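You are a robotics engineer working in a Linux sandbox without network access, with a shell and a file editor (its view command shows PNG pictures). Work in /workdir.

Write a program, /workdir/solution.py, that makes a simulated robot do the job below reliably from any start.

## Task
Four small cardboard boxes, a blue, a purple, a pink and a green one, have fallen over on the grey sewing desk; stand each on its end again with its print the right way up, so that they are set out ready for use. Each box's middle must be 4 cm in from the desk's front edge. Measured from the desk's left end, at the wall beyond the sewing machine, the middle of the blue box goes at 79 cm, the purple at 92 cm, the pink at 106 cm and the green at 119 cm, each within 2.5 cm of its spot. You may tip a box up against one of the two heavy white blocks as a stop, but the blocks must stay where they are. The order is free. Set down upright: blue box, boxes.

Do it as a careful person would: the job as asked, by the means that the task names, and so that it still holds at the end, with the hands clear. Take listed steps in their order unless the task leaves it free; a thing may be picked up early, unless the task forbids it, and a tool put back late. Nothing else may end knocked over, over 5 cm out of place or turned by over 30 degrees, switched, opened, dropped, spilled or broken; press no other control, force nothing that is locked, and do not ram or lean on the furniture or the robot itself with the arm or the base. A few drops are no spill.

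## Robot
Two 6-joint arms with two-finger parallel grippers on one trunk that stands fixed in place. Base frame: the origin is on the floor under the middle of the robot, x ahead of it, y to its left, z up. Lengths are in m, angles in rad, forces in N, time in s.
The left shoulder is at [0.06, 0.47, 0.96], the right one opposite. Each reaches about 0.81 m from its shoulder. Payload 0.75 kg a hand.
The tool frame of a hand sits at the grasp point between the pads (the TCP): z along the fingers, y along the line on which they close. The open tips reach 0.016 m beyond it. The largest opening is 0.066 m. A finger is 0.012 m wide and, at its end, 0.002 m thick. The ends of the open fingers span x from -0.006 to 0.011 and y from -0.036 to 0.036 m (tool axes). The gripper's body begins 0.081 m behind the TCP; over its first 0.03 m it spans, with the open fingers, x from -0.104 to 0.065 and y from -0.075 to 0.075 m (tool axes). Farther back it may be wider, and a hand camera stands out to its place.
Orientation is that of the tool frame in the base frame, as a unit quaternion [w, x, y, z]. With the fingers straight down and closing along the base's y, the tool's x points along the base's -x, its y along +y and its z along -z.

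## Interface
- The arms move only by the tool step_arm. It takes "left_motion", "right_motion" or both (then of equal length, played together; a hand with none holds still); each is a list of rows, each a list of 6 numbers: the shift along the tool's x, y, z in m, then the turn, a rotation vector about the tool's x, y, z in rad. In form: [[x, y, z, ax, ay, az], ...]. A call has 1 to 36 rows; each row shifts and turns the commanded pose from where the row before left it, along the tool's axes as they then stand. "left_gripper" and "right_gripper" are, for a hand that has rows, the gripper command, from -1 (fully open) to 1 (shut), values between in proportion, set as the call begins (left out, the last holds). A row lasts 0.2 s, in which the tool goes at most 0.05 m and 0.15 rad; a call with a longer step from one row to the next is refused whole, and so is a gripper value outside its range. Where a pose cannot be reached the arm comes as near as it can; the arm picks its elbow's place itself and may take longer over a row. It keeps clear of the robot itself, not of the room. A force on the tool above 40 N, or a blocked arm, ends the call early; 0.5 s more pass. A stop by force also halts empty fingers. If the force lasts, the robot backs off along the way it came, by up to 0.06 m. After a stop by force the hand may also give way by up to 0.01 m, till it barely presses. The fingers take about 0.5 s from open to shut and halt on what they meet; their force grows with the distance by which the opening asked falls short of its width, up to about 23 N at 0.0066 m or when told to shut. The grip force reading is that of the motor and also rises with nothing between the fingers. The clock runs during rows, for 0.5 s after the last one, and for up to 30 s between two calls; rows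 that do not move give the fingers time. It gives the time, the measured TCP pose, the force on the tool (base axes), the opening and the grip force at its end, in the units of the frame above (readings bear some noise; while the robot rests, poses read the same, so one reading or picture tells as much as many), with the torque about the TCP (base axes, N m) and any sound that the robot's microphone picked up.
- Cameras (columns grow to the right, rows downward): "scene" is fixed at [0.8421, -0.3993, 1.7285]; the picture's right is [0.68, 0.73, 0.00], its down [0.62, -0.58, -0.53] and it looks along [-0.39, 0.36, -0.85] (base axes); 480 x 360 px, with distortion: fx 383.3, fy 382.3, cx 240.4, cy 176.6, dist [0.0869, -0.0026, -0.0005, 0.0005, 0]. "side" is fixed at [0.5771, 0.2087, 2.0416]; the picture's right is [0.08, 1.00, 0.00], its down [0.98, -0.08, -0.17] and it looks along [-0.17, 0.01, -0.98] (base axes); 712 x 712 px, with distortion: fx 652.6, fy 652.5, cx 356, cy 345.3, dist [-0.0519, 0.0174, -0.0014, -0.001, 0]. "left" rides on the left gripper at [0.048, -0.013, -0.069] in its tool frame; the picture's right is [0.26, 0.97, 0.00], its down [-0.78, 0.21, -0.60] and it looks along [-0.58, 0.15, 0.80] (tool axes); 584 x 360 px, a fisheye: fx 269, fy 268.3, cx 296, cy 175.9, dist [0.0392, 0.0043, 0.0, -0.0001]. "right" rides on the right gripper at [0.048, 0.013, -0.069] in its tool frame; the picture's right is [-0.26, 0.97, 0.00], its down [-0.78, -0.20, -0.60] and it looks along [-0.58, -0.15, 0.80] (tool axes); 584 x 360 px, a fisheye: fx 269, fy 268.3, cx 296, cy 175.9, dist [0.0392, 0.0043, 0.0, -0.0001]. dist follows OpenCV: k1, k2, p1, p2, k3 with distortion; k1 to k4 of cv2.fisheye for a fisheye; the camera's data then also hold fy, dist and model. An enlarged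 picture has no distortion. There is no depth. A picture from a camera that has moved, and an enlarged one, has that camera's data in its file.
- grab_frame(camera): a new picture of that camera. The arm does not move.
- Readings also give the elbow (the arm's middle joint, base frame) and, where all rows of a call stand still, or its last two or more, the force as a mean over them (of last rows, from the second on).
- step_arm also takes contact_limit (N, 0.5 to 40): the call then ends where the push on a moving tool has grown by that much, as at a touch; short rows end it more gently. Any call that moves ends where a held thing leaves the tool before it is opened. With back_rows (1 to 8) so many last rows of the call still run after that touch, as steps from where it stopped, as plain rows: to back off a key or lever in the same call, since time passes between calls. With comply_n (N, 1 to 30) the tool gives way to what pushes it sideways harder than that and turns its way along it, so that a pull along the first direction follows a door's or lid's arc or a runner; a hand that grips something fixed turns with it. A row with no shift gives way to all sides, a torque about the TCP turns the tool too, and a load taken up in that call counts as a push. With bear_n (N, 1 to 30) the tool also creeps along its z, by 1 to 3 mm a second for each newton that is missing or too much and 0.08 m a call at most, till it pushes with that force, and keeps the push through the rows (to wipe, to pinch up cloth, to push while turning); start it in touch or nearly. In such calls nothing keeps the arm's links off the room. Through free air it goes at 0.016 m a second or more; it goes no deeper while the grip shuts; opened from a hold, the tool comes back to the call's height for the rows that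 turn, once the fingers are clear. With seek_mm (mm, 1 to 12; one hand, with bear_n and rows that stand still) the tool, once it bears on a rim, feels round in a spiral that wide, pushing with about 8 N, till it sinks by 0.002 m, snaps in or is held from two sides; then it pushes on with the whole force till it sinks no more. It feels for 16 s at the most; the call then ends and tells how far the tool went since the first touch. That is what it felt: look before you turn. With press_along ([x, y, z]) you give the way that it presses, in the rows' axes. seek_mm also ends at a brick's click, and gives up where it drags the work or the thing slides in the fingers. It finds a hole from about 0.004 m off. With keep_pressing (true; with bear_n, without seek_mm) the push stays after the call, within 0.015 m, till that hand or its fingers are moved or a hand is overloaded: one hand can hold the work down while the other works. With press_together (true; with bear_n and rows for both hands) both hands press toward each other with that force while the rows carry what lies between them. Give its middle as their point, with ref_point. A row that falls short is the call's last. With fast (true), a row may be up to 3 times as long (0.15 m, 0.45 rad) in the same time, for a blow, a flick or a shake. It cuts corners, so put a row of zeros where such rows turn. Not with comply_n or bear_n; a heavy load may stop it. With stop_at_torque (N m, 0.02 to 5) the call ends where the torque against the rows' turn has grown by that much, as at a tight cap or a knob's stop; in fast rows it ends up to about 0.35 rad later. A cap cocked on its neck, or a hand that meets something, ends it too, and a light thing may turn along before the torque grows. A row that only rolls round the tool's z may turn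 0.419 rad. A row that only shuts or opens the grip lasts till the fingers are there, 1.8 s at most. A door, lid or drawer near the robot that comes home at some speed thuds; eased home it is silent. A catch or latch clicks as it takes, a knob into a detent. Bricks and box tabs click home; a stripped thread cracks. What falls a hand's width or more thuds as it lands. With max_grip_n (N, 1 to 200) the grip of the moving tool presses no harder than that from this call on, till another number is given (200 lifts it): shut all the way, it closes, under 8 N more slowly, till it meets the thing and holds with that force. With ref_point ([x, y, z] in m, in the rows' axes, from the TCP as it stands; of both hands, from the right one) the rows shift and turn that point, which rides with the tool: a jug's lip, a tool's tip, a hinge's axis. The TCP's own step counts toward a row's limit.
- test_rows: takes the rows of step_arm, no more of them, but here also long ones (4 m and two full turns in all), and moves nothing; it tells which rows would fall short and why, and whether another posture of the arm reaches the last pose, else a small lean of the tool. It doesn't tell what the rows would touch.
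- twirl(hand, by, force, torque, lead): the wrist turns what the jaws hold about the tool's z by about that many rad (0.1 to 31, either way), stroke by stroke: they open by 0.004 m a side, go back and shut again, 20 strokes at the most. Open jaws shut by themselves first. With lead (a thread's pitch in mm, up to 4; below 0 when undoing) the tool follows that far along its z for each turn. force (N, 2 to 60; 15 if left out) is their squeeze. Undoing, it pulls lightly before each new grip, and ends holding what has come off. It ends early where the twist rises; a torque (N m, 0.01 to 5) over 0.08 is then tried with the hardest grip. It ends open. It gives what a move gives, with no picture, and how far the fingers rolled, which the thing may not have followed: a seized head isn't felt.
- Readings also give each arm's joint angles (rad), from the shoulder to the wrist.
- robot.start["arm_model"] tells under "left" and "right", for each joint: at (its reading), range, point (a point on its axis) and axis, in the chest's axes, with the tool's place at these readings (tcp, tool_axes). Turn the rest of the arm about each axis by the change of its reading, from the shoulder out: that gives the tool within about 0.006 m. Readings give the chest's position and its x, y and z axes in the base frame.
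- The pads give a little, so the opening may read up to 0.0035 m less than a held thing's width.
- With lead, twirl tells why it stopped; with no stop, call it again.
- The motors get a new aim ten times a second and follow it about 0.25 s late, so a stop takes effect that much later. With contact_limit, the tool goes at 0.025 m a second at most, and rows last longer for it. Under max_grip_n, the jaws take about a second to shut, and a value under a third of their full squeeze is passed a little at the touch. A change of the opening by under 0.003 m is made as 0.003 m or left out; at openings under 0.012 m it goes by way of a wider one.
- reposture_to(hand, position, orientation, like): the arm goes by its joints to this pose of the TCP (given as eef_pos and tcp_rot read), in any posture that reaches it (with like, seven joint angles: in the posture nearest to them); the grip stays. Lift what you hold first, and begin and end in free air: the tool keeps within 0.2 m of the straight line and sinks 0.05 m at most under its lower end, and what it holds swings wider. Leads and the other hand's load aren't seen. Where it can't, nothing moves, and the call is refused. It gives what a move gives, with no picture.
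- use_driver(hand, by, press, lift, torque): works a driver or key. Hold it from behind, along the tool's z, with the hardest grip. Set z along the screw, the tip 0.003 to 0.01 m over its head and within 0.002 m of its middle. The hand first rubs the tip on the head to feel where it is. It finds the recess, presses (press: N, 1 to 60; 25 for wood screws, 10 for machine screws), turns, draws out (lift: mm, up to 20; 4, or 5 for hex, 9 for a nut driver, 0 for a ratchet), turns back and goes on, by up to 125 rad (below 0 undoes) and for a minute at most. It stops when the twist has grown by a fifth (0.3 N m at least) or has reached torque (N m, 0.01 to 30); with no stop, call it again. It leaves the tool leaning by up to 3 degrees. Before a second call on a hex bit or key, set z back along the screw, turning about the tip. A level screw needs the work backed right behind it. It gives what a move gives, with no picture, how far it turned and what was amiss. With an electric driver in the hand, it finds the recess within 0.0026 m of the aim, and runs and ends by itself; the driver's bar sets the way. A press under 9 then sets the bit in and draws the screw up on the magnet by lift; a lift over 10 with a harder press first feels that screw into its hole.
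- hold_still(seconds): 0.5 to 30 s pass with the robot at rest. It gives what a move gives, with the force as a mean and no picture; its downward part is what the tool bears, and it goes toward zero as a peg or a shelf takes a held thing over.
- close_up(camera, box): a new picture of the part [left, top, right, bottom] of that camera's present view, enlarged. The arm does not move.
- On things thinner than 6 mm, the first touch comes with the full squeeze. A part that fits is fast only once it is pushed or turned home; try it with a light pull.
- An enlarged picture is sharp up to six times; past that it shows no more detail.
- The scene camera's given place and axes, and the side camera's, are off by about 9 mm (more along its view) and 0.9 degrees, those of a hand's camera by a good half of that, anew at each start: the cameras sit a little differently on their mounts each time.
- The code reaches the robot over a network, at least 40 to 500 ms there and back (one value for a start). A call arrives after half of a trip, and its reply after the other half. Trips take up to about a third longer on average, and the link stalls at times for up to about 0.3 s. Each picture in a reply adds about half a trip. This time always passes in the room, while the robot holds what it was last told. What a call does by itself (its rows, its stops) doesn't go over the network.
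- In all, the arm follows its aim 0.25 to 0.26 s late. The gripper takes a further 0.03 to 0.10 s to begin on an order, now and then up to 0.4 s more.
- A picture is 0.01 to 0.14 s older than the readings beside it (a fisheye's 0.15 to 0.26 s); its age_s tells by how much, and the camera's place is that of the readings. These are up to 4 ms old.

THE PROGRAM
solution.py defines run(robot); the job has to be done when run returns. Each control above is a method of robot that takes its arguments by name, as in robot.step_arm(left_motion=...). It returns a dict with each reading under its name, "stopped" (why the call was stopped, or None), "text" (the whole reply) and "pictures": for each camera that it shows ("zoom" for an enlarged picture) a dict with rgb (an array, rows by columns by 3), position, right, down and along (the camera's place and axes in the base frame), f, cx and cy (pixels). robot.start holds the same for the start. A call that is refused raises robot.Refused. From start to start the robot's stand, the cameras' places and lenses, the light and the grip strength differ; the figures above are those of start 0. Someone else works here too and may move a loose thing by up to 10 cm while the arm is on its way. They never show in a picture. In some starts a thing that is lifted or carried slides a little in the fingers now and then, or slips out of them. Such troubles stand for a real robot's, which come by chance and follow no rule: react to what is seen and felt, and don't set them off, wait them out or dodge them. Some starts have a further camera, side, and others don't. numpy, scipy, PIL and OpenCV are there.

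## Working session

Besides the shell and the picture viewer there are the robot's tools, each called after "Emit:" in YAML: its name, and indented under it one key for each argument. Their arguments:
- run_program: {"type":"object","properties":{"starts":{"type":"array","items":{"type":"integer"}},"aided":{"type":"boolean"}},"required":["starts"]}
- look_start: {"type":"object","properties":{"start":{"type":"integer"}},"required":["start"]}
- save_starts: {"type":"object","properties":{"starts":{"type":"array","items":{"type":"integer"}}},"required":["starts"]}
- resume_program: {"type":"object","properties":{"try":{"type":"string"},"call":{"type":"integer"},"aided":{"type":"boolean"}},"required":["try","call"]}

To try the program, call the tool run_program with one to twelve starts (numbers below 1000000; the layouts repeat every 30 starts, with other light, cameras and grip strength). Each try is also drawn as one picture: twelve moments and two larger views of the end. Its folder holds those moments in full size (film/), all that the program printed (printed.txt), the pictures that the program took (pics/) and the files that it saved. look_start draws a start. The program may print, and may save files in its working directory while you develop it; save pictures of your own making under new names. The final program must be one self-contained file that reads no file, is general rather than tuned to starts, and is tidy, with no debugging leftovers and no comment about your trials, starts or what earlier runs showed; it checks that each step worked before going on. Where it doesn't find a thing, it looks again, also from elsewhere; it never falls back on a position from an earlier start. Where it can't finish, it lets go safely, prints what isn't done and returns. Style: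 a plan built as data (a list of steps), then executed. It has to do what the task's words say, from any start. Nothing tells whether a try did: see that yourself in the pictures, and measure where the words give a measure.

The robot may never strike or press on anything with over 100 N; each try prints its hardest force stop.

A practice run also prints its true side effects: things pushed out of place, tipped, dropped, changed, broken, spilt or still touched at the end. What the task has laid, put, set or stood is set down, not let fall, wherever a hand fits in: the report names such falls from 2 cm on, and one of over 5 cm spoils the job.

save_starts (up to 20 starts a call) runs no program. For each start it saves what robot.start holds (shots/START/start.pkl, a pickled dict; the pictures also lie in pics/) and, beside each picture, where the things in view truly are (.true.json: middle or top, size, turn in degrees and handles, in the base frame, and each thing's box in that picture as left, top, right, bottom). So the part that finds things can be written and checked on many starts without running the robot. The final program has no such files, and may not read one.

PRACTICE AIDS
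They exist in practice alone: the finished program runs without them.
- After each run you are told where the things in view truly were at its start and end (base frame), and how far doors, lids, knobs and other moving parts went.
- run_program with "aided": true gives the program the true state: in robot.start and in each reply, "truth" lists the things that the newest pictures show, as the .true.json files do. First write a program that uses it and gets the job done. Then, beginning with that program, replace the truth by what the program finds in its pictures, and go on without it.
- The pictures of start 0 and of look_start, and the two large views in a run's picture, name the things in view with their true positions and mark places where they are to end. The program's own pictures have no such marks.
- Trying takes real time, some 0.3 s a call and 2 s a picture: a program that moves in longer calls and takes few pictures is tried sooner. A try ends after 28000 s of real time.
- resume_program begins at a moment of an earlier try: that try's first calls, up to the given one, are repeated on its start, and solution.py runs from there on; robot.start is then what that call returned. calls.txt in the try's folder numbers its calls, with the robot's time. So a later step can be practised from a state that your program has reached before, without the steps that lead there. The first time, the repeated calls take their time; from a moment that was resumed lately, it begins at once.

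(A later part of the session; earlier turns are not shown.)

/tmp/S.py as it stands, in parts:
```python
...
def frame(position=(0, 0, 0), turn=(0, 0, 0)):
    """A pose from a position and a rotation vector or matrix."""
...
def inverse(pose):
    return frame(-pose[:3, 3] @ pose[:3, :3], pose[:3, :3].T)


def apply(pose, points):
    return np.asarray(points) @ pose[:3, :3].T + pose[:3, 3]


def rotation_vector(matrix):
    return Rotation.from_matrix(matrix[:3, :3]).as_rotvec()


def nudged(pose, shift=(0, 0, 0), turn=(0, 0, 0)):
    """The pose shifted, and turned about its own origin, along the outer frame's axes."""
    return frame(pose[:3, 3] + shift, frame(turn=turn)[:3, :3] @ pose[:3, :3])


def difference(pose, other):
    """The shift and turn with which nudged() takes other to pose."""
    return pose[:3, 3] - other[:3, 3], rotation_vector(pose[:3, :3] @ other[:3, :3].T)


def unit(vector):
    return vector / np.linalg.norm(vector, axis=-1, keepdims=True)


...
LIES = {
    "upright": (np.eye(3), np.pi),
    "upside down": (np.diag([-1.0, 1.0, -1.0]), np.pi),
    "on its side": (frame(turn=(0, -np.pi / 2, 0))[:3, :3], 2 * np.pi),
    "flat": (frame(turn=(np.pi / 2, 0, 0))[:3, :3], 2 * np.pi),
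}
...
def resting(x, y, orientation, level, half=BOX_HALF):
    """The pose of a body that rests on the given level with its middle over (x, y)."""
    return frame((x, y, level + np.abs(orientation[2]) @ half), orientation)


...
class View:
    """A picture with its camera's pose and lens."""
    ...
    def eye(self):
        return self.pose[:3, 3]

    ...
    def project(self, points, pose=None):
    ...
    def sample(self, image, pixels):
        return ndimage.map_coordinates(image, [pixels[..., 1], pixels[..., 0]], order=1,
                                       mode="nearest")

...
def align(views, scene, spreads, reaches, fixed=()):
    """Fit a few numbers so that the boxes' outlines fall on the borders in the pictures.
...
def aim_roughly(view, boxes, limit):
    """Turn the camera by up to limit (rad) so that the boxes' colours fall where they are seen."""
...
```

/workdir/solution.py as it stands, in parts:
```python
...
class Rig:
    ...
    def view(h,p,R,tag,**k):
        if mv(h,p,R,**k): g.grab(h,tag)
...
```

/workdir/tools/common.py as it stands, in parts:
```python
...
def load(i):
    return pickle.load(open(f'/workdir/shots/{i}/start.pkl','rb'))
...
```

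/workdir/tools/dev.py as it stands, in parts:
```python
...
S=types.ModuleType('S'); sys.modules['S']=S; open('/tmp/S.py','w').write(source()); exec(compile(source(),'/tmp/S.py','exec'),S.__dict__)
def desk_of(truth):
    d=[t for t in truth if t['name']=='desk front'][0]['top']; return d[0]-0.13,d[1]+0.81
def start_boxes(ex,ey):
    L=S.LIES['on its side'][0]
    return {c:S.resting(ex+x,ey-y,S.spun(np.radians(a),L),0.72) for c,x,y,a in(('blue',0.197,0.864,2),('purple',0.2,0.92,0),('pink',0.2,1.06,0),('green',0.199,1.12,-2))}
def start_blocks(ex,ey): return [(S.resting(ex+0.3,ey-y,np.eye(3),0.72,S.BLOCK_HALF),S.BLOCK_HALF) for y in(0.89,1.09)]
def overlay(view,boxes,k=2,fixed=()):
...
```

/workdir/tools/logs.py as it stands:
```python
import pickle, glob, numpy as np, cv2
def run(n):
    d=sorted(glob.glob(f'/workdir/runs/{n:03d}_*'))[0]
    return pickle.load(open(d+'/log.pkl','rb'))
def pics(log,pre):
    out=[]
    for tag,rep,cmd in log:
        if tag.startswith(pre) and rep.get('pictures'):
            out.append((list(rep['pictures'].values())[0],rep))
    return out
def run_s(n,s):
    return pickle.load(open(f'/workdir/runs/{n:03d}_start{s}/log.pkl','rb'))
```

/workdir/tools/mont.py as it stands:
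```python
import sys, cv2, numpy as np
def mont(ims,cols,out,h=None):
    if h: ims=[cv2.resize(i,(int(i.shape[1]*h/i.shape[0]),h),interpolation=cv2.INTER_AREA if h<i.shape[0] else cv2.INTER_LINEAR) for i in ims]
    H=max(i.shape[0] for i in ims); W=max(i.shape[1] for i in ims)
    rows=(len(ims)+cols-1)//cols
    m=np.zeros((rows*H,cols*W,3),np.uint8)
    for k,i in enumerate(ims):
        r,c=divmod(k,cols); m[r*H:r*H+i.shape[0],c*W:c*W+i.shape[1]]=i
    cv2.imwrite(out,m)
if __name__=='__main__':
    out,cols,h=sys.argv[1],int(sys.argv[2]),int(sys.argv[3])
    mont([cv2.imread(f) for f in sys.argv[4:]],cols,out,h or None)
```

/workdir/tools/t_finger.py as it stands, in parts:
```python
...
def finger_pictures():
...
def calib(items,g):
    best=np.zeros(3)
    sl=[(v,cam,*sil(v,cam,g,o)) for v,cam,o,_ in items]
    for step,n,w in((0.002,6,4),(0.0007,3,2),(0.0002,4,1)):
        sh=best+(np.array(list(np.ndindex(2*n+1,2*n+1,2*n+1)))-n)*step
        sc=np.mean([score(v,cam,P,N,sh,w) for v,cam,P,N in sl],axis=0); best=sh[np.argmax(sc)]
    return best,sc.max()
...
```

```bash
cd /workdir && cat > tools/t_finger3.py <<'EOF'
import sys; sys.path.insert(0,'/workdir/tools')
from t_finger import *
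D=finger_pictures()
g0=np.array([-3.2,6.7,1.8,-17.5,14.7,4.0,19.7])
for k in [(2,'left'),(0,'left'),(7,'left'),(0,'right')]:
    for it in D[k]:
        it[0].logl=np.log(it[0].light+5)
        b,s=calib([it],g0); print(k,it[3],it[2],np.round(it[1][:3,3]*1000,1),np.round(np.degrees(S.rotation_vector(it[1])),2),b*1000,round(s,2))
EOF
python3 tools/t_finger3.py
```

```text
(2, 'left') viewL 0.05 [ 46.8 -12.3 -69.1] [-31.18 -23.96  72.6 ] [-0.5  2.9 -1.9] 0.93
(2, 'left') viewL 0.05 [ 46.9 -12.3 -68.6] [-31.04 -24.03  72.52] [-0.5  3.  -2.5] 0.95
(2, 'left') viewL 0.0659 [ 46.6 -11.8 -69.7] [-31.15 -23.8   72.51] [-0.5  2.2 -1.1] 0.92
(2, 'left') wall 0.0659 [ 47.9 -13.7 -69.8] [-31.17 -24.07  72.5 ] [-1.8  4.4 -0.1] 0.75
(2, 'left') wall 0.0659 [ 47.7 -14.  -69.9] [-31.14 -23.94  72.53] [-1.8  4.7  0.5] 0.85
(2, 'left') wall 0.0659 [ 47.9 -14.1 -69.6] [-31.21 -24.04  72.57] [-0.4  4.8  1.1] 0.46
(2, 'left') wall 0.0659 [ 47.3 -13.9 -70.1] [-31.19 -24.12  72.51] [-1.2  4.7  0.6] 0.83
(2, 'left') wall 0.0659 [ 47.6 -13.7 -69.6] [-31.19 -24.1   72.54] [-1.1  4.7 -1.3] 0.66
(2, 'left') fingerL 0.0659 [ 46.8 -12.7 -69.7] [-31.11 -24.    72.6 ] [-0.5  3.5 -1.1] 0.94
(2, 'left') fingerL 0.0331 [ 46.9 -12.7 -69.6] [-31.22 -23.96  72.6 ] [-0.6  3.3 -0.9] 0.92
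(0, 'left') fingerL 0.0659 [ 48.2 -13.5 -69.5] [-31.1  -23.93  72.38] [ 0.4  3.8 -4.1] 0.97
(0, 'left') fingerL 0.05 [ 48.2 -13.5 -69.5] [-31.12 -23.95  72.37] [ 0.4  3.8 -4.2] 0.98
(0, 'left') fingerL 0.033 [ 48.2 -13.5 -69.2] [-31.14 -23.97  72.37] [ 0.4  3.8 -4.2] 0.97
(0, 'left') fingerL 0.0169 [ 48.3 -13.4 -69.2] [-31.16 -23.96  72.38] [-0.5  3.8 -2.5] 0.97
(0, 'left') fingerL 0.002 [ 48.1 -13.6 -69.4] [-31.18 -23.96  72.4 ] [-0.7  4.  -1.3] 0.98
(0, 'left') viewL 0.0659 [ 46.9 -13.4 -69.6] [-31.2  -23.88  72.36] [ 2.   3.5 -4.9] 0.89
(0, 'left') viewL 0.0659 [ 48.1 -13.7 -69.5] [-31.17 -23.9   72.41] [ 0.5  3.8 -4.3] 0.95
(0, 'left') viewL 0.0659 [ 48.  -13.9 -69.6] [-31.23 -23.9   72.45] [ 0.5  4.  -4.1] 0.95
(0, 'left') viewL 0.0659 [ 48.1 -13.8 -69.6] [-31.15 -23.93  72.42] [ 0.2  4.  -2.8] 0.9
(0, 'left') viewL 0.0659 [ 48.2 -13.7 -69.6] [-31.24 -23.91  72.39] [ 0.5  3.8 -4.6] 0.94
(0, 'left') viewL 0.0659 [ 48.3 -13.5 -69.7] [-31.2  -24.04  72.39] [ 0.5  3.6 -4.1] 0.95
(0, 'left') viewL 0.0659 [ 47.8 -13.5 -69.7] [-31.19 -24.    72.43] [ 0.9  3.6 -4.1] 0.94
(0, 'left') viewL 0.0659 [ 48.1 -13.7 -69.8] [-31.18 -24.03  72.42] [ 0.7  4.  -4.2] 0.92
(0, 'left') viewL 0.0659 [ 47.5 -13.5 -69.4] [-31.05 -23.87  72.43] [ 1.1  3.8 -4.6] 0.97
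(0, 'left') viewL 0.0659 [ 47.7 -13.6 -69.6] [-31.16 -23.96  72.46] [ 1.   3.8 -4.1] 0.92
(0, 'left') viewL 0.0659 [ 48.8 -12.6 -69.4] [-31.19 -23.98  72.48] [-0.2  3.1 -3.8] 0.92
(7, 'left') viewL 0.066 [ 46.9 -12.5 -69.7] [-31.14 -23.88  72.6 ] [-2.5  0.2  7.4] 0.9
(7, 'left') viewL 0.05 [ 47.4 -12.8 -69.1] [-31.15 -24.01  72.51] [-3.1  0.5  7.2] 0.9
(7, 'left') viewL 0.05 [ 47.1 -13.3 -69. ] [-31.09 -23.93  72.57] [-2.9  0.9  7. ] 0.93
(7, 'left') viewL 0.066 [ 46.8 -12.7 -69.7] [-31.09 -23.91  72.51] [-2.5  0.3  7.4] 0.83
(7, 'left') wall 0.066 [ 48.1 -13.5 -69.6] [-31.15 -24.02  72.52] [-3.8  1.1  8.2] 0.6
(7, 'left') wall 0.066 [ 47.5 -13.6 -69.4] [-31.2  -23.92  72.54] [-3.2  1.1  7.2] 0.65
(7, 'left') wall 0.066 [ 48.1 -13.4 -69.5] [-31.22 -23.98  72.5 ] [-3.6  1.1  8.1] 0.59
(7, 'left') wall 0.066 [ 47.6 -13.3 -69.4] [-31.2  -23.95  72.54] [-3.2  0.9  7. ] 0.68
(7, 'left') wall 0.066 [ 48.  -13.6 -69.5] [-31.28 -23.88  72.46] [-1.4  2.2  3.2] 0.58
(7, 'left') fingerL 0.066 [ 46.9 -13.1 -70.2] [-31.2  -23.86  72.48] [-2.7  0.5  7.8] 0.85
(7, 'left') fingerL 0.033 [ 47.2 -13.3 -69.8] [-31.29 -23.89  72.51] [-2.7  0.7  7.2] 0.87
(0, 'right') viewR 0.0659 [ 48.2  13.  -67.9] [-25.47 -33.34 100.7 ] [2.  1.7 2.7] 0.92
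(0, 'right') viewR 0.0659 [ 48.1  13.2 -69.4] [-25.73 -33.39 100.81] [2.3 1.5 4.2] 0.97
(0, 'right') viewR 0.0659 [ 47.6  12.9 -69.6] [-25.66 -33.44 100.85] [2.9 1.8 4.4] 0.91
(0, 'right') viewR 0.0659 [ 47.2  12.8 -69.6] [-25.71 -33.37 100.74] [2.9 1.8 5.1] 0.92
(0, 'right') viewR 0.0659 [ 47.7  13.2 -69.4] [-25.55 -33.35 100.78] [2.7 1.7 3.9] 0.95
(0, 'right') viewR 0.0659 [ 47.9  13.  -69.5] [-25.67 -33.34 100.86] [2.5 1.5 4.1] 0.93
(0, 'right') viewR 0.0659 [ 48.   13.  -69.5] [-25.74 -33.39 100.76] [2.3 1.7 4.5] 0.89
(0, 'right') viewR 0.0659 [ 48.1  13.  -69.5] [-25.76 -33.37 100.85] [2.2 1.6 4.5] 0.97
(0, 'right') viewR 0.0659 [ 47.9  13.3 -69.4] [-25.73 -33.33 100.86] [2.4 1.3 4.1] 0.95
(0, 'right') viewR 0.0659 [ 47.6  12.9 -69.6] [-25.79 -33.38 100.85] [2.6 1.7 5. ] 0.89
(0, 'right') fingerR 0.0659 [ 47.7  13.2 -69.2] [-25.72 -33.38 100.82] [2.7 1.5 4.2] 0.93
(0, 'right') fingerR 0.05 [ 47.4  13.5 -69.2] [-25.74 -33.33 100.9 ] [3.1 1.1 3.6] 0.93
(0, 'right') fingerR 0.033 [ 47.8  13.2 -69.3] [-25.73 -33.35 100.79] [3.  1.5 3.5] 0.95
(0, 'right') fingerR 0.0169 [ 47.9  13.5 -69.1] [-25.76 -33.36 100.69] [2.4 0.9 4.7] 0.97
(0, 'right') fingerR 0.002 [ 47.7  13.3 -69.2] [-25.72 -33.32 100.82] [2.4 0.9 4.7] 0.95
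```

```bash
cd /workdir && cat > src/d_hand.py <<'EOF'

# ---------------------------------------------------------------- the hand's shape

FINGERTIP = 0.016


def finger(opening, side, length=0.04):
    """Corners of a finger's tapering end in the tool frame: four at the tip, four behind."""
    rings = [[(x, side * (opening / 2 + y), FINGERTIP - back)
              for x in (-0.004 - 0.36 * back, 0.006 + 0.2 * back)
              for y in (0.1 * back, 0.0018 + 0.45 * back)] for back in (0, length)]
    return np.concatenate(rings)


def fit_mount(view, mount, opening):
    """Shift the camera's mount till the fingers' outline lies on their dark shape in the picture.

    Gives the camera's pose in the tool frame and how sharply the outline is met, up to 1.
    """
    points, normals = [], []
    for side in (-1, 1):
        ends = finger(opening, side)
        local = apply(inverse(mount), ends)
        hull = cv2.convexHull(np.float32(local[:, :2] / local[:, 2:]), returnPoints=False).ravel()
        for a, b in zip(hull, np.roll(hull, -1)):
            if min(a, b) < 4:
                count = 14 if max(a, b) >= 4 else 8 if abs(a - b) > 1 else 2
                line = np.linspace(ends[a], ends[b], 2 * count + 1)
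                pixels = view.project(line, mount)
                points.extend(line[1::2])
                normals.extend(unit(pixels[2::2] - pixels[:-2:2])[:, ::-1] * (1, -1))
    light, shift = np.log(view.light + 5), np.zeros(3)
    for step, count, width in ((0.002, 6, 4), (0.0007, 3, 2), (0.0002, 3, 1)):
        shifts = shift + step * (np.array(list(np.ndindex(*[2 * count + 1] * 3))) - count)
        pixels, across = view.project(points - shifts[:, None], mount), width * np.array(normals)
        rise = view.sample(light, pixels + across) - view.sample(light, pixels - across)
        scores = np.tanh(4 * rise).mean(axis=1)
        shift = shifts[np.argmax(scores)]
    return nudged(mount, shift), scores.max()


def hide_fingers(view, mount, opening):
    for side in (-1, 1):
        ends = finger(opening, side, length=0.07)
        edges = np.linspace(ends[:4], ends[4:], 12).reshape(-1, 3)
        hull = cv2.convexHull(np.int32(view.project(edges, mount)))
        cv2.fillConvexPoly(view.hidden, hull, 1)
    view.hidden = cv2.dilate(view.hidden, np.ones((7, 7)))
EOF
cat > tools/t_err.py <<'EOF'
import sys; sys.path.insert(0,'/workdir/tools')
from dev import *
def tool_of(rep,h): return S.frame(rep[h+'_eef_pos'],S.Rotation.from_quat(rep[h+'_tcp_rot'],scalar_first=True).as_matrix())
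out=[];ims=[]
for n,s in [(4,0)]+[(5,s) for s in (0,1,2,7,12,20)]:
    st,log=run_s(n,s); ex,ey=desk_of(run_s(5,s)[0]['truth']); B=start_boxes(ex,ey); K=start_blocks(ex,ey)
    B['green']=S.resting(*B['green'][:2,3],S.LIES['on its side'][0],0.72)
    nom={h:S.inverse(tool_of(st,h))@S.View(st['pictures'][h]).pose for h in('left','right')}
    last=None; M={}
    for tag,rep,cmd in log:
        if 'left_eef_pos' in rep: last=rep
        if not tag.startswith('view'): continue
        h='left' if tag=='viewL' else 'right'
        v=S.View(rep['pictures'][h]); T=v.pose@S.inverse(nom[h]); o=last[h+'_opening']
        t0=time.time(); m,sc=S.fit_mount(v,nom[h],o); t1=time.time()
        if sc>M.get(h,(0,0))[1]: M[h]=(m,sc)
        m=M[h][0]; S.hide_fingers(v,m,o); v.pose=T@m
        P=S.aim_roughly(v,B,0.17)
        x,met=S.align([v],lambda x:([S.nudged(P,x[:3],x[3:])],B),[0.015]*3+[0.06]*3,[10,6,4,3,2,2],K)
        Tt=v.pose@S.inverse(m)
        d,w=S.difference(Tt,T)
        if sorted(met.values())[-2]>0.5:
            out.append((s,h,np.array(last[h+'_joint angles']),T,Tt,st['arm_model'][h]))
            print(s,h[0],'q',np.round(np.array(last[h+'_joint angles'])[[0,1,3,4,5,6]],1),'dTCP',np.round(d*1000).astype(int),'w',np.round(np.degrees(w),1),'wtool',np.round(np.degrees(w@T[:3,:3]),1),'met',np.round(list(met.values()),1),round(sc,2))
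        if s in(2,):
            im=overlay(v,B,fixed=K); im[cv2.resize(v.hidden,None,fx=2,fy=2)>0.5,0]+=60; ims.append(im)
print(t1-t0)
pickle.dump(out,open('/tmp/err.pkl','wb'))
mont(ims[:4],2,'/workdir/view/a.png',560)
EOF
python3 tools/t_err.py
```

```text
0 l q [0.6 0.7 1.  0.  1.4 0.6] dTCP [2 0 3] w [ 3.7 -0.7 -4.1] wtool [-3.7 -0.6  4.1] met [0.7 0.5 0.3 0.4] 0.95
0 l q [0.7 0.6 1.1 0.  1.4 0.7] dTCP [ 3 -1  2] w [ 3.8 -1.1 -4.4] wtool [-3.9 -1.1  4.3] met [0.6 0.5 0.3 0.6] 0.95
0 l q [0.9 0.8 0.5 0.  1.8 0.8] dTCP [ 1 -1  2] w [ 3.9 -2.3 -3.8] wtool [-3.9 -2.3  3.8] met [0.3 0.2 0.5 0.7] 0.91
0 r q [0.9 0.9 0.3 0.  1.9 0.9] dTCP [-1  4  3] w [ 4.5 -0.9 -2.1] wtool [-4.4 -0.9  2.1] met [0.7 0.4 0.5 0.6] 0.93
0 r q [0.8 1.  0.3 0.  1.8 0.8] dTCP [-3  7  2] w [ 3.4 -0.8 -2. ] wtool [-3.4 -0.8  2. ] met [0.6 0.4 0.5 0.6] 0.96
0 r q [ 0.6  0.9  0.9  0.   1.4 -1. ] dTCP [-2  3 -1] w [ 2.1 -1.4 -2.9] wtool [ 1.4 -2.2  2.9] met [0.7 0.3 0.6 0.6] 0.9
0 r q [ 0.7  1.2  0.3  0.   1.7 -0.9] dTCP [2 7 0] w [ 2.9 -0.5 -1.6] wtool [ 0.6 -2.9  1.6] met [0.4 0.3 0.6 0.5] 0.93
0 l q [0.8 1.  0.2 0.  1.9 0.7] dTCP [ 0  0 -1] w [ 3.4 -1.6 -2.6] wtool [-3.4 -1.6  2.6] met [0.6 0.5 0.3 0.6] 0.94
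0 l q [ 0.9  0.5  1.6 -0.6  0.8  1.3] dTCP [ 1 -7  4] w [ 4.2 -2.2 -5.9] wtool [-0.8 -2.4  7.1] met [0.3 0.5 0.3 0.7] 0.91
0 l q [ 0.9  0.6  1.7 -1.   0.7  1.7] dTCP [ -1 -11   3] w [ 4.2 -2.8 -5.4] wtool [ 0.3 -2.8  6.8] met [0.5 0.5 0.4 0.5] 0.87
1 l q [ 0.8  0.7  0.9 -0.   1.5  0.8] dTCP [-3  3  5] w [-3.9  3.9  0.6] wtool [ 3.9  3.9 -0.7] met [0.5 0.5 0.4 0.6] 0.97
1 l q [ 1.   0.4  1.8 -0.6  0.8  1.4] dTCP [-1 11 -2] w [-1.5  3.5  3.5] wtool [-0.4  3.5 -3.7] met [0.3 0.5 0.4 0.5] 0.93
2 r q [0.8 0.7 0.8 0.  1.6 0.8] dTCP [ 2 -1  0] w [-1.9  0.2  3.8] wtool [ 1.8  0.2 -3.8] met [0.6 0.4 0.5 0.7] 0.9
2 r q [ 1.   0.5  1.6 -0.6  0.9  1.4] dTCP [0 3 1] w [-3.2 -0.6  3.9] wtool [ 0.9 -0.8 -4.9] met [0.5 0.3 0.6 0.6] 0.9
2 r q [ 1.1  0.6  1.6 -0.9  0.8  1.7] dTCP [-1  5  2] w [-3.5 -0.9  3.5] wtool [ 0.3 -0.9 -4.9] met [0.5 0.4 0.7 0.5] 0.88
12 l q [ 0.8  0.7  0.9 -0.   1.6  0.8] dTCP [-1 -1  1] w [-0.6  0.4  1.1] wtool [ 0.6  0.4 -1.1] met [0.6 0.5 0.3 0.6] 0.92
12 r q [ 1.1  0.6  1.3 -0.6  1.   1.4] dTCP [  2 -12  -5] w [-1.4  4.1 -0.8] wtool [1.6 4.1 0. ] met [0.6 0.3 0.6 0.7] 0.9
12 r q [ 1.1  0.7  1.4 -0.8  0.9  1.6] dTCP [  4 -16  -6] w [-1.8  3.6 -1.8] wtool [2.6 3.6 0.2] met [0.5 0.4 0.7 0.6] 0.92
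20 r q [ 0.8  0.7  0.8 -0.   1.6  0.8] dTCP [-2  6  0] w [ 2.3 -0.9 -2.7] wtool [-2.2 -0.9  2.7] met [0.6 0.4 0.5 0.7] 0.92
20 r q [ 1.1  0.6  1.6 -0.9  0.8  1.7] dTCP [-12  10  -1] w [ 3.6  1.5 -1.9] wtool [-1.6  1.5  3.8] met [0.2 0.3 0.5 0.6] 0.9
0.026459217071533203
```

View /workdir/view/a.png

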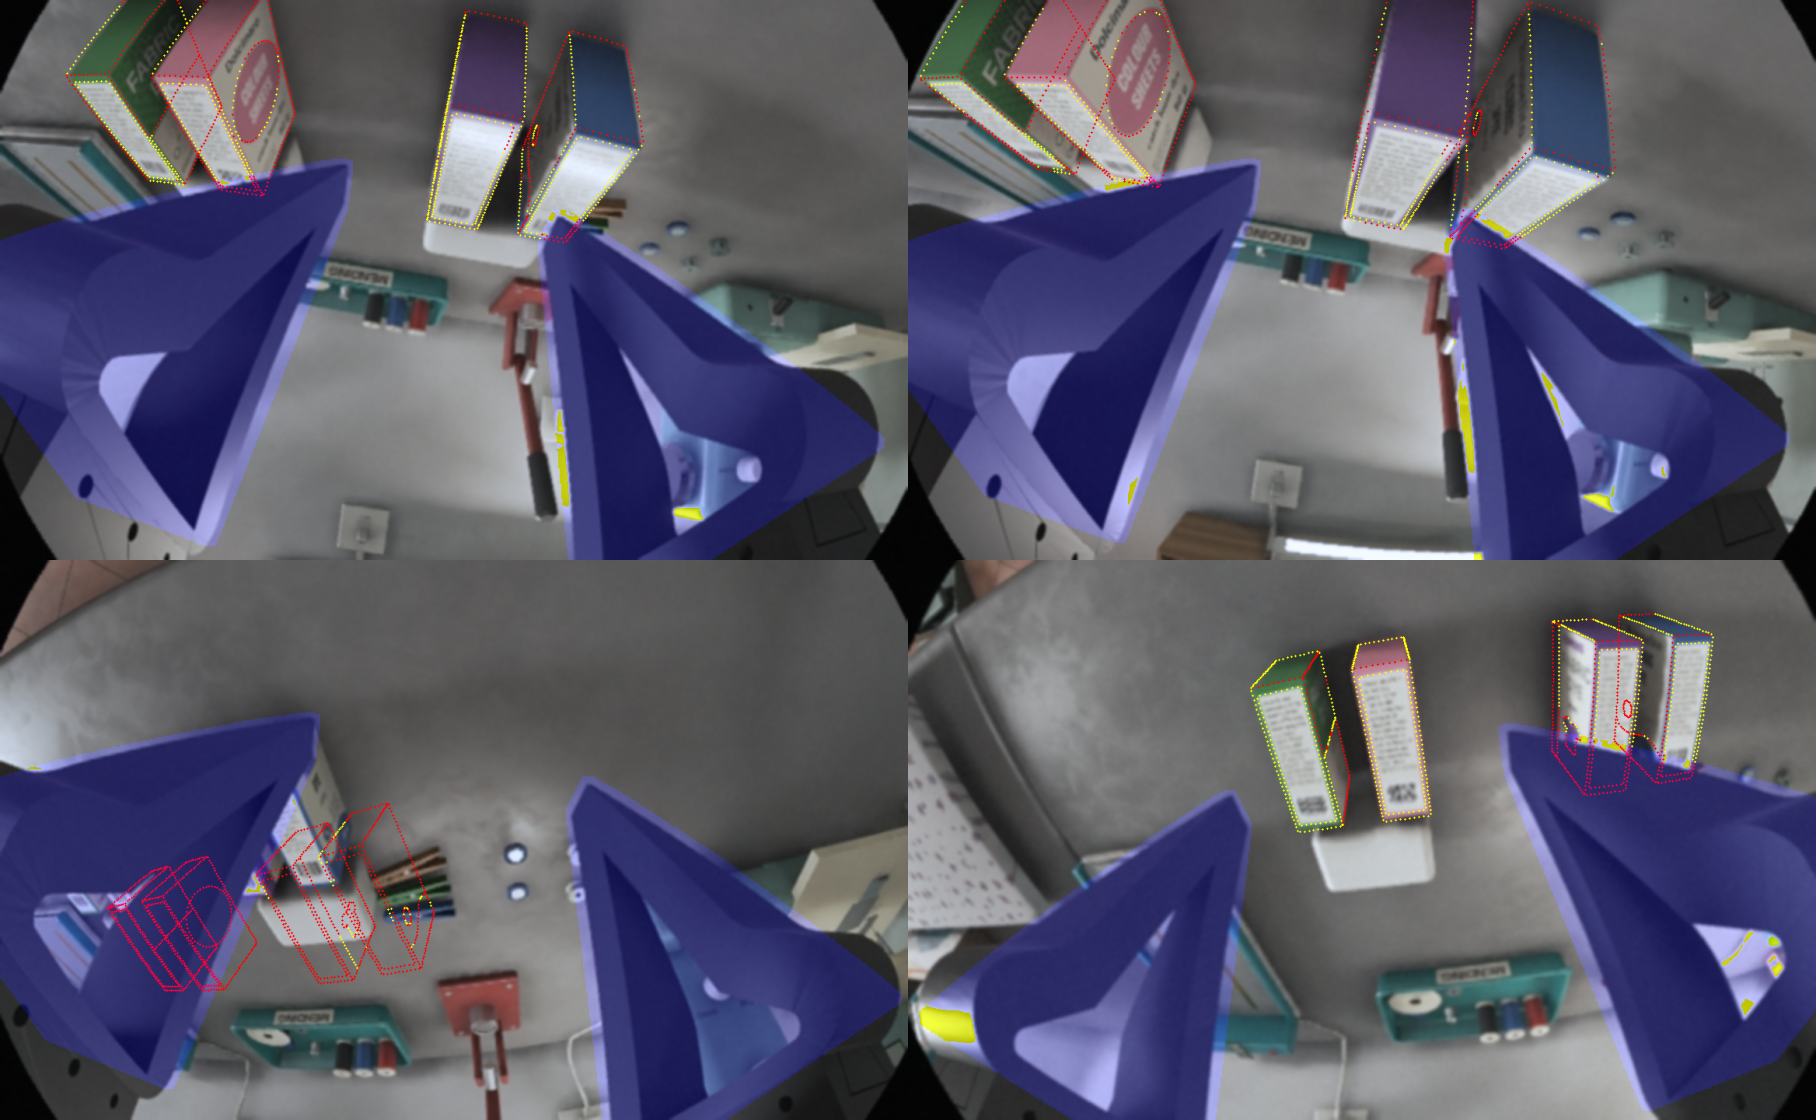

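```bash
cd /workdir
cat > src/e_arm.py <<'EOF'

# ---------------------------------------------------------------- the arms

def about(axis, angles):
    return Rotation.from_rotvec(np.multiply.outer(angles, np.eye(3)[axis])).as_matrix()


def hand_axes(lean=0.0, heading=0.0):
    """Fingers down and closing along y, tipped forward by lean, then turned to heading (degrees)."""
    return about(2, np.radians(heading)) @ about(1, np.radians(180 - lean))


class Linkage:
    """An arm as three links. Its angles: swing, shoulder, elbow, roll, wrist bend and spin."""

    def __init__(self, model, chest):
        self.shoulder, elbow, wrist, tip = np.array(
            [model["point"][1], model["point"][3], model["point"][5], model["tcp"]]) + chest
        self.upper, self.fore, self.hand = np.linalg.norm(
            [elbow - self.shoulder, wrist - elbow, tip - wrist], axis=1)

    def angles(self, tools):
        wrist = tools[..., :3, 3] - self.hand * tools[..., :3, 2] - self.shoulder
        x, y, z = np.moveaxis(wrist, -1, 0)
        spread = (x * x + y * y + z * z - self.upper ** 2 - self.fore ** 2) / (2 * self.upper * self.fore)
        swing, elbow = np.arctan2(y, x), np.arccos(np.clip(spread, -1, 1))
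        shoulder = np.arctan2(np.hypot(x, y), z) - np.arctan2(
            self.fore * np.sin(elbow), self.upper + self.fore * np.cos(elbow))
        rest = about(1, -shoulder - elbow) @ about(2, -swing) @ tools[..., :3, :3]
        return np.stack([swing, shoulder, elbow, np.arctan2(rest[..., 1, 2], rest[..., 0, 2]),
                         np.arccos(np.clip(rest[..., 2, 2], -1, 1)),
                         np.arctan2(rest[..., 2, 1], -rest[..., 2, 0])], axis=-1)

    def tool(self, angles):
        swing, shoulder, elbow, roll, bend, spin = angles
        upper = about(2, swing) @ about(1, shoulder)
        fore = upper @ about(1, elbow)
        hand = fore @ about(2, roll) @ about(1, bend) @ about(2, spin)
        return frame(self.shoulder + self.upper * upper[:, 2] + self.fore * fore[:, 2]
                     + self.hand * hand[:, 2], hand)
EOF
cat > tools/t_off.py <<'EOF'
import sys; sys.path.insert(0,'/workdir/tools')
from dev import *
from scipy.optimize import least_squares
out=pickle.load(open(sys.argv[1] if len(sys.argv)>1 else '/tmp/err.pkl','rb'))
for key in sorted({o[:2] for o in out}):
    it=[o for o in out if o[:2]==key]
    if len(it)<2: continue
    L=S.Linkage(it[0][5],np.array([0,0,0.96]))
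    def res(x):
        r=[]
        for o in it:
            d,w=S.difference(L.tool(L.angles(o[3])+x),o[4]); r.append(np.r_[d*1000,np.degrees(w)*3])
        return np.ravel(r)
    x=least_squares(res,np.zeros(6),loss='soft_l1').x
    print(key,np.degrees(x)); print(np.c_[[L.angles(o[3]) for o in it],res(x).reshape(-1,6)/[1,1,1,3,3,3]].round(1))
EOF
python3 tools/t_off.py
```

```text
(0, 'left') [-1.403  0.624 -0.98   3.929  0.98   2.813]
[[-0.6  0.9  0.8 -0.   1.4 -0.6 -1.3  0.5 -3.  -0.2 -1.1 -0.7]
 [-0.7  0.8  0.9 -0.   1.4 -0.7 -1.7  1.5 -2.2 -0.5 -0.7 -0.4]
 [-0.9  1.   0.2 -0.   1.9 -0.9 -2.2  1.3 -2.9 -0.9 -0.1  0.7]
 [-0.8  1.3  0.  -0.   1.9 -0.7 -1.8  0.3 -0.2 -0.2 -0.5 -0.4]
 [-0.9  0.7  1.4  0.6  0.8 -1.3  0.7 -0.3  0.4 -0.2 -0.3  0.5]
 [-0.9  0.8  1.5  1.   0.7 -1.7  1.2  0.1  2.1 -0.1  0.1  0. ]]
(0, 'right') [-0.06  -2.452  4.565  1.527 -4.443  2.261]
[[ 0.9  1.1  0.2  0.   1.9  0.9  0.7  2.9 -2.  -1.7  0.6  0.2]
 [ 0.8  1.2  0.1  0.   1.8  0.8  2.9  0.  -0.  -0.7  0.4 -0. ]
 [ 0.6  1.1  0.7  0.   1.4 -1.  -1.1  0.   1.3  0.4  0.2  0.2]
 [ 0.7  1.4  0.   0.   1.7 -0.9  1.1  1.   1.8 -0.2 -0.2 -0.5]]
(1, 'left') [ 1.907 -0.755  0.463 -5.175  0.437  1.555]
[[-0.8  0.9  0.7  0.   1.5 -0.8  0.5 -1.3  0.6  0.3 -0.2 -0.2]
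 [-1.   0.6  1.6  0.6  0.8 -1.4 -0.2  0.7 -0.6 -0.  -0.   0.2]]
(2, 'right') [ 0.628  0.522 -0.735 -1.474  1.016 -3.456]
[[ 0.8  0.9  0.6 -0.   1.6  0.8 -3.   1.  -0.8  0.3 -0.7  0.2]
 [ 1.   0.7  1.4 -0.6  0.9  1.4  0.1 -0.4 -0.2  0.2 -0.3  0. ]
 [ 1.1  0.8  1.4 -0.9  0.8  1.7  1.  -1.2  0.3  0.1 -0.4 -0. ]]
(12, 'right') [-1.794 -0.169 -0.082  4.659  1.661 -4.228]
[[ 1.1  0.8  1.1 -0.6  1.   1.4 -0.8  0.2 -0.1  0.2 -0.1  0.1]
 [ 1.1  0.9  1.2 -0.8  0.9  1.6  0.7 -0.3 -0.  -0.1 -0.1 -0.1]]
(20, 'right') [ 0.627 -0.9    1.522  0.662 -2.797  3.425]
[[ 0.8  0.9  0.6 -0.   1.6  0.8 -0.6  2.9  0.4 -0.2  0.  -0.1]
 [ 1.1  0.8  1.4 -0.9  0.8  1.7  1.7 -2.5 -0.6  0.4 -0.3  1.2]]
```

```bash
cd /workdir && cat > tools/t_lag.py <<'EOF'
import sys; sys.path.insert(0,'/workdir/tools')
from dev import *
def tool_of(rep,h): return S.frame(rep[h+'_eef_pos'],S.Rotation.from_quat(rep[h+'_tcp_rot'],scalar_first=True).as_matrix())
for n,s in [(5,0),(5,2),(5,12)]:
    st,log=run_s(n,s)
    for h in ('left','right'):
        L=S.Linkage(st['arm_model'][h],np.array(st['chest position'])); prev=tool_of(st,h)
        print(s,h,L.upper,L.fore,L.hand)
        for tag,rep,cmd in log:
            if 'left_eef_pos' not in rep: continue
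            C=S.frame(*cmd[h])
            if np.allclose(C,prev): continue
            d,w=S.difference(C,prev); qc=L.angles(C); qb=L.angles(S.nudged(C,-0.1*d,-0.1*w)); qm=L.angles(tool_of(rep,h)); prev=C
            print('  q',np.round(qc,1),'dir',np.round(np.degrees(qc-qb),1),'lag',np.round(np.degrees(qc-qm),1),'mm',np.round((tool_of(rep,h)-C)[:3,3]*1000))
EOF
python3 tools/t_lag.py
```

```text
0 left 0.305834252496348 0.2999442781584606 0.19981126094392151
  q [-1.2 -0.1  1.7  0.   1.5 -0.1] dir [-2.2 -1.8  2.8 -0.  -1.1  3.8] lag [-0.5 -0.7  0.2 -0.2 -0.  -0.2] mm [ 3. -1. -2.]
  q [-0.7  1.2  0.2  0.   1.8 -0.7] dir [  1.1  14.9 -26.2   0.   11.3  -4.9] lag [ 0.3 -3.   6.2  0.1 -3.  -0. ] mm [-0. -4.  1.]
  q [-0.9  0.7  1.4  0.6  0.8 -1.3] dir [-1.  -0.7  4.   5.8 -3.5 -6.1] lag [-0.3 -1.8  0.7  0.3 -0.5 -0.3] mm [  1.   2. -13.]
  q [-0.9  0.8  1.5  1.   0.6 -1.7] dir [-0.1  0.7  0.2  2.6 -0.4 -2.6] lag [-0.1  0.1  1.   0.8 -0.8 -0.7] mm [ 3. -2.  5.]
  q [-0.4  0.5  1.4  0.   1.3 -0.1] dir [ 2.5 -0.  -2.5 -1.4  6.3  5. ] lag [ 0.1 -1.3 -0.2  0.4 -0.  -0.1] mm [ -2.  -1. -11.]
  q [ 0.2  0.3  1.6  0.   1.2 -1.4] dir [ 4.   0.5 -0.6  0.   0.1 -7. ] lag [-0.3 -0.8 -0.1  1.  -0.3 -1.1] mm [-1. -2. -5.]
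  q [ 0.8  0.7  0.7 -0.1  1.8 -0.8] dir [ 2.3  5.  -9.5 -0.6  5.4  1.6] lag [-0.3 -0.5 -0.7  1.   0.2 -0.2] mm [ 0. -1. -7.]
  q [ 0.8  0.9  1.1 -0.1  1.2 -0.7] dir [ 0.   1.8  0.9 -0.1 -2.7  0.4] lag [-0.2 -0.7  0.5  1.1 -0.5 -0.6] mm [ 1. -2. -3.]
  q [ 0.8  0.9  0.7 -0.1  1.6 -0.7] dir [ 0.4  0.7 -3.1  0.   2.5  0.1] lag [-0.2 -0.9  0.   1.2 -0.2 -0.3] mm [ 1. -3. -8.]
  q [ 0.5  0.6  1.6 -0.2  1.  -0.9] dir [-2.3 -0.4  3.1 -0.6 -3.  -1.6] lag [-0.3 -2.1 -0.1  1.2 -0.2 -1.5] mm [ -5.  -4. -14.]
  q [ 0.   0.7  1.5 -0.2  1.3 -0.4] dir [-2.9  0.8 -1.7  0.2  1.9  2.8] lag [-0.   0.2 -0.2  0.9 -0.   0.1] mm [-0. -3.  1.]
  q [-0.2  0.1  1.6  0.   1.4 -0.2] dir [-1.5 -2.6 -0.2  0.9  0.9  1.2] lag [-0.3 -1.3  0.2  0.8  0.3  0.1] mm [ 3. -2. -6.]
  q [-1.2 -0.1  1.7  0.   1.5 -0.1] dir [-5.9  1.1 -2.   0.   0.8  0.1] lag [ 0.9  0.6 -0.6 -0.5  0.2  1.1] mm [-4.  1.  0.]
0 right 0.30585377225072763 0.30001521628077465 0.19970923864458548
  q [ 1.2 -0.1  1.7  0.   1.5  0.1] dir [ 0.9 -2.7  2.8  0.  -0.2 -5.1] lag [ 0.  -0.6  0.2  0.1 -0.  -0.2] mm [ 1.  1. -2.]
  q [ 1.   0.9  1.  -0.5  1.   1.2] dir [-0.3  7.9 -9.9 -3.   2.1  6.5] lag [-0.3  0.5  0.2 -0.3 -0.5  0.2] mm [-2.  2.  5.]
  q [ 1.   1.   1.  -0.8  0.9  1.5] dir [ 0.1  0.5  0.3 -1.8 -0.6  1.6] lag [-0.   0.6  0.5 -0.5 -0.5  0.2] mm [1. 2. 8.]
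  q [0.7 0.7 1.  0.  1.4 0.3] dir [-1.9 -0.2 -2.1  2.2  5.7 -4.4] lag [-0.2 -1.4 -0.6 -0.2  0.1 -0.2] mm [ -4.  -0. -15.]
2 left 0.305818786211704 0.29996354778539347 0.19970943893566973
  q [-1.2 -0.1  1.7  0.   1.5 -0.1] dir [-0.9 -3.1  3.3 -0.  -0.2  5.1] lag [ 0.1 -1.   0.5 -0.1 -0.2  0.4] mm [ 1. -3. -2.]
  q [-1.   0.7  1.4  0.6  0.9 -1.4] dir [ 0.2  6.1 -5.5  4.2  0.3 -8.6] lag [ 0.2  0.5 -0.1  0.1 -0.1 -0. ] mm [-2. -1.  4.]
  q [-1.1  0.8  1.4  0.9  0.8 -1.7] dir [-0.1  0.7  0.2  2.1 -0.3 -2.1] lag [-0.1  0.7  0.3  0.1 -0.4  0.1] mm [ 2. -1.  8.]
  q [-0.6  0.4  1.5  0.   1.3 -0.3] dir [ 2.7 -0.6 -1.6 -2.1  5.8  5.4] lag [-0.2 -1.1 -1.   0.5  0.8 -0.4] mm [ -2.   1. -13.]
  q [ 0.3  0.1  1.8  0.   1.2 -1.3] dir [ 5.5  0.8 -0.9  0.   0.1 -5.5] lag [-0.4 -0.8 -0.6  1.1  0.3 -1. ] mm [-2. -2. -7.]
  q [ 0.8  0.5  1.2 -0.1  1.6 -0.8] dir [ 2.2  3.  -5.5 -0.5  3.4  1.8] lag [-0.6 -0.7 -0.6  1.   0.2 -0.8] mm [-1.  0. -8.]
  q [ 0.8  0.7  1.5 -0.1  1.1 -0.7] dir [ 0.   2.2  0.8 -0.2 -3.   0.5] lag [-0.3 -0.4 -0.3  1.3 -0.1 -1. ] mm [-0. -3. -4.]
  q [ 0.9  0.6  1.2 -0.1  1.4 -0.7] dir [ 0.4  0.1 -2.2  0.1  2.1  0.1] lag [-0.1 -3.  -0.7  1.3  0.2 -0.5] mm [ -1.  -6. -26.]
  q [ 0.5  0.5  1.9 -0.2  0.9 -1. ] dir [-2.9  0.1  2.6 -0.8 -3.  -1.9] lag [-0.3 -2.4  0.6  1.6 -0.5 -1.7] mm [ -1.  -3. -11.]
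  q [ 0.   0.6  1.7 -0.2  1.2 -0.4] dir [-2.6  0.8 -1.6  0.3  1.9  3.1] lag [-0.2  0.4 -0.5  0.9  0.5 -0.4] mm [-0. -1.  1.]
  q [-0.2 -0.   1.8  0.   1.3 -0.2] dir [-1.8 -2.6 -0.5  1.   1.4  0.9] lag [-0.9 -0.9 -0.8  1.1  0.5 -0.4] mm [-1.  1. -8.]
  q [-1.2 -0.1  1.7  0.   1.5 -0.1] dir [-4.9  1.6 -2.4  0.   0.8  1.1] lag [ 0.2  1.2 -1.1 -0.4  0.6  0.6] mm [-1.  4.  0.]
2 right 0.305822824524266 0.30003543124104526 0.19971301910491462
  q [ 1.2 -0.1  1.7  0.   1.5  0.1] dir [ 2.2 -2.   2.2  0.  -0.2 -3.8] lag [-0.1 -0.8  0.4  0.2 -0.1 -0.4] mm [ 1.  2. -2.]
  q [0.8 0.9 0.6 0.  1.6 0.8] dir [ -1.    8.1 -12.4   0.    4.3   5. ] lag [-0.2  0.7 -0.9  0.   0.5  0.3] mm [-2.  0.  2.]
  q [ 1.   0.7  1.4 -0.6  0.9  1.4] dir [ 1.4  0.   2.7 -5.1 -2.4  5.6] lag [ 0.1 -1.5  0.3 -0.4 -0.6  0.4] mm [ -1.  -3. -13.]
  q [ 1.1  0.8  1.4 -0.9  0.8  1.7] dir [ 0.1  0.7  0.2 -2.1 -0.3  2.1] lag [ 0.   0.7 -0.1  0.2 -0.2 -0.4] mm [ 1. -0.  6.]
  q [0.7 0.4 1.4 0.  1.3 0.3] dir [-2.3 -0.4 -1.9  2.3  5.7 -5. ] lag [-0.2 -1.4 -0.5 -0.2  0.4 -0. ] mm [ -3.   1. -12.]
12 left 0.30583827425618276 0.30001409966866555 0.19981301258927053
  q [-1.2 -0.1  1.7  0.   1.5 -0.1] dir [-2.2 -1.9  2.7 -0.  -0.9  3.8] lag [ 0.3 -0.8  0.5 -0.3 -0.2  0.5] mm [ 1. -2. -1.]
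  q [-0.8  0.9  0.7  0.   1.6 -0.8] dir [  1.    7.5 -11.2   0.    3.7  -5. ] lag [ 0.1  0.6 -0.6 -0.2  0.1 -0.4] mm [-1.  1.  3.]
  q [-1.   0.6  1.6  0.6  0.8 -1.4] dir [-1.2 -0.4  3.6  6.  -2.8 -6.5] lag [-0.3 -1.  -0.1  0.  -0.1 -0.4] mm [ 1.  4. -9.]
  q [-1.   0.7  1.6  1.1  0.7 -1.8] dir [-0.1  0.8  0.2  2.6 -0.2 -2.6] lag [-0.1  0.4  0.7  0.4 -0.6 -0.3] mm [ 3. -1.  7.]
  q [-0.5  0.3  1.6  0.   1.2 -0.2] dir [ 2.9 -0.3 -2.1 -1.7  6.1  5.5] lag [ 0.1 -1.3 -0.3  0.   0.1  0.1] mm [ -2.  -0. -10.]
  q [ 0.3  0.1  1.8  0.   1.2 -1.3] dir [ 4.6  0.6 -0.7  0.   0.1 -6.4] lag [-0.1 -0.2 -0.6  1.  -0.1 -0.7] mm [-3. -3. -4.]
  q [ 0.9  0.6  1.  -0.1  1.7 -0.7] dir [ 2.3  4.4 -8.  -0.4  4.6  1.8] lag [-0.3 -0.1 -1.2  1.   0.5 -0.4] mm [-1. -2. -7.]
  q [ 0.9  0.8  1.3 -0.1  1.1 -0.7] dir [ 0.   2.   0.9 -0.1 -2.8  0.4] lag [-0.3 -0.4  0.   1.2 -0.3 -0.6] mm [ 1. -2. -2.]
  q [ 0.9  0.8  1.  -0.1  1.5 -0.6] dir [ 0.3  0.4 -2.6  0.1  2.3  0.1] lag [-0.2 -0.7 -1.   1.2  0.4 -0.4] mm [  0.  -5. -10.]
  q [ 0.6  0.5  1.8 -0.2  0.9 -0.9] dir [-2.5 -0.3  3.1 -0.7 -3.1 -1.6] lag [-0.2 -1.9  0.1  1.5 -0.2 -1.4] mm [ -2.  -5. -10.]
  q [ 0.   0.5  1.7 -0.2  1.2 -0.4] dir [-3.3  0.8 -1.5  0.1  1.8  2.5] lag [-0.5  0.5 -0.7  0.9  0.6 -0.5] mm [-1.  0.  0.]
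  q [-0.2 -0.   1.8  0.   1.3 -0.2] dir [-1.9 -2.6 -0.5  1.   1.4  0.9] lag [-0.7 -0.3 -1.1  0.7  0.4 -0.4] mm [-3.  2. -7.]
  q [-1.2 -0.1  1.7  0.   1.5 -0.1] dir [-4.9  1.6 -2.4  0.   0.8  1.1] lag [ 0.4  0.8 -0.9 -0.3  0.5  0.7] mm [-2.  2. -1.]
12 right 0.3058385358322263 0.3000628934073655 0.19981924331755435
  q [ 1.2 -0.1  1.7  0.   1.5  0.1] dir [ 0.8 -3.5  3.6  0.  -0.2 -5.2] lag [-0.1 -0.7  0.2  0.2 -0.1 -0.4] mm [ 1.  2. -2.]
  q [ 1.1  0.9  1.1 -0.6  1.   1.4] dir [-0.1  7.1 -7.9 -3.4  1.5  7.3] lag [-0.1  0.8 -0.9  0.1  0.4 -0.4] mm [-2. -1.  3.]
  q [ 1.1  0.9  1.2 -0.9  0.9  1.6] dir [ 0.1  0.6  0.2 -1.8 -0.4  1.7] lag [ 0.1  0.4  0.7 -0.4 -0.5  0.4] mm [2. 2. 7.]
  q [0.8 0.6 1.3 0.  1.3 0.4] dir [-2.1 -0.6 -1.6  2.5  5.4 -4.8] lag [ 0.  -1.2 -0.9 -0.4  0.6  0.1] mm [ -3.  -1. -14.]
```

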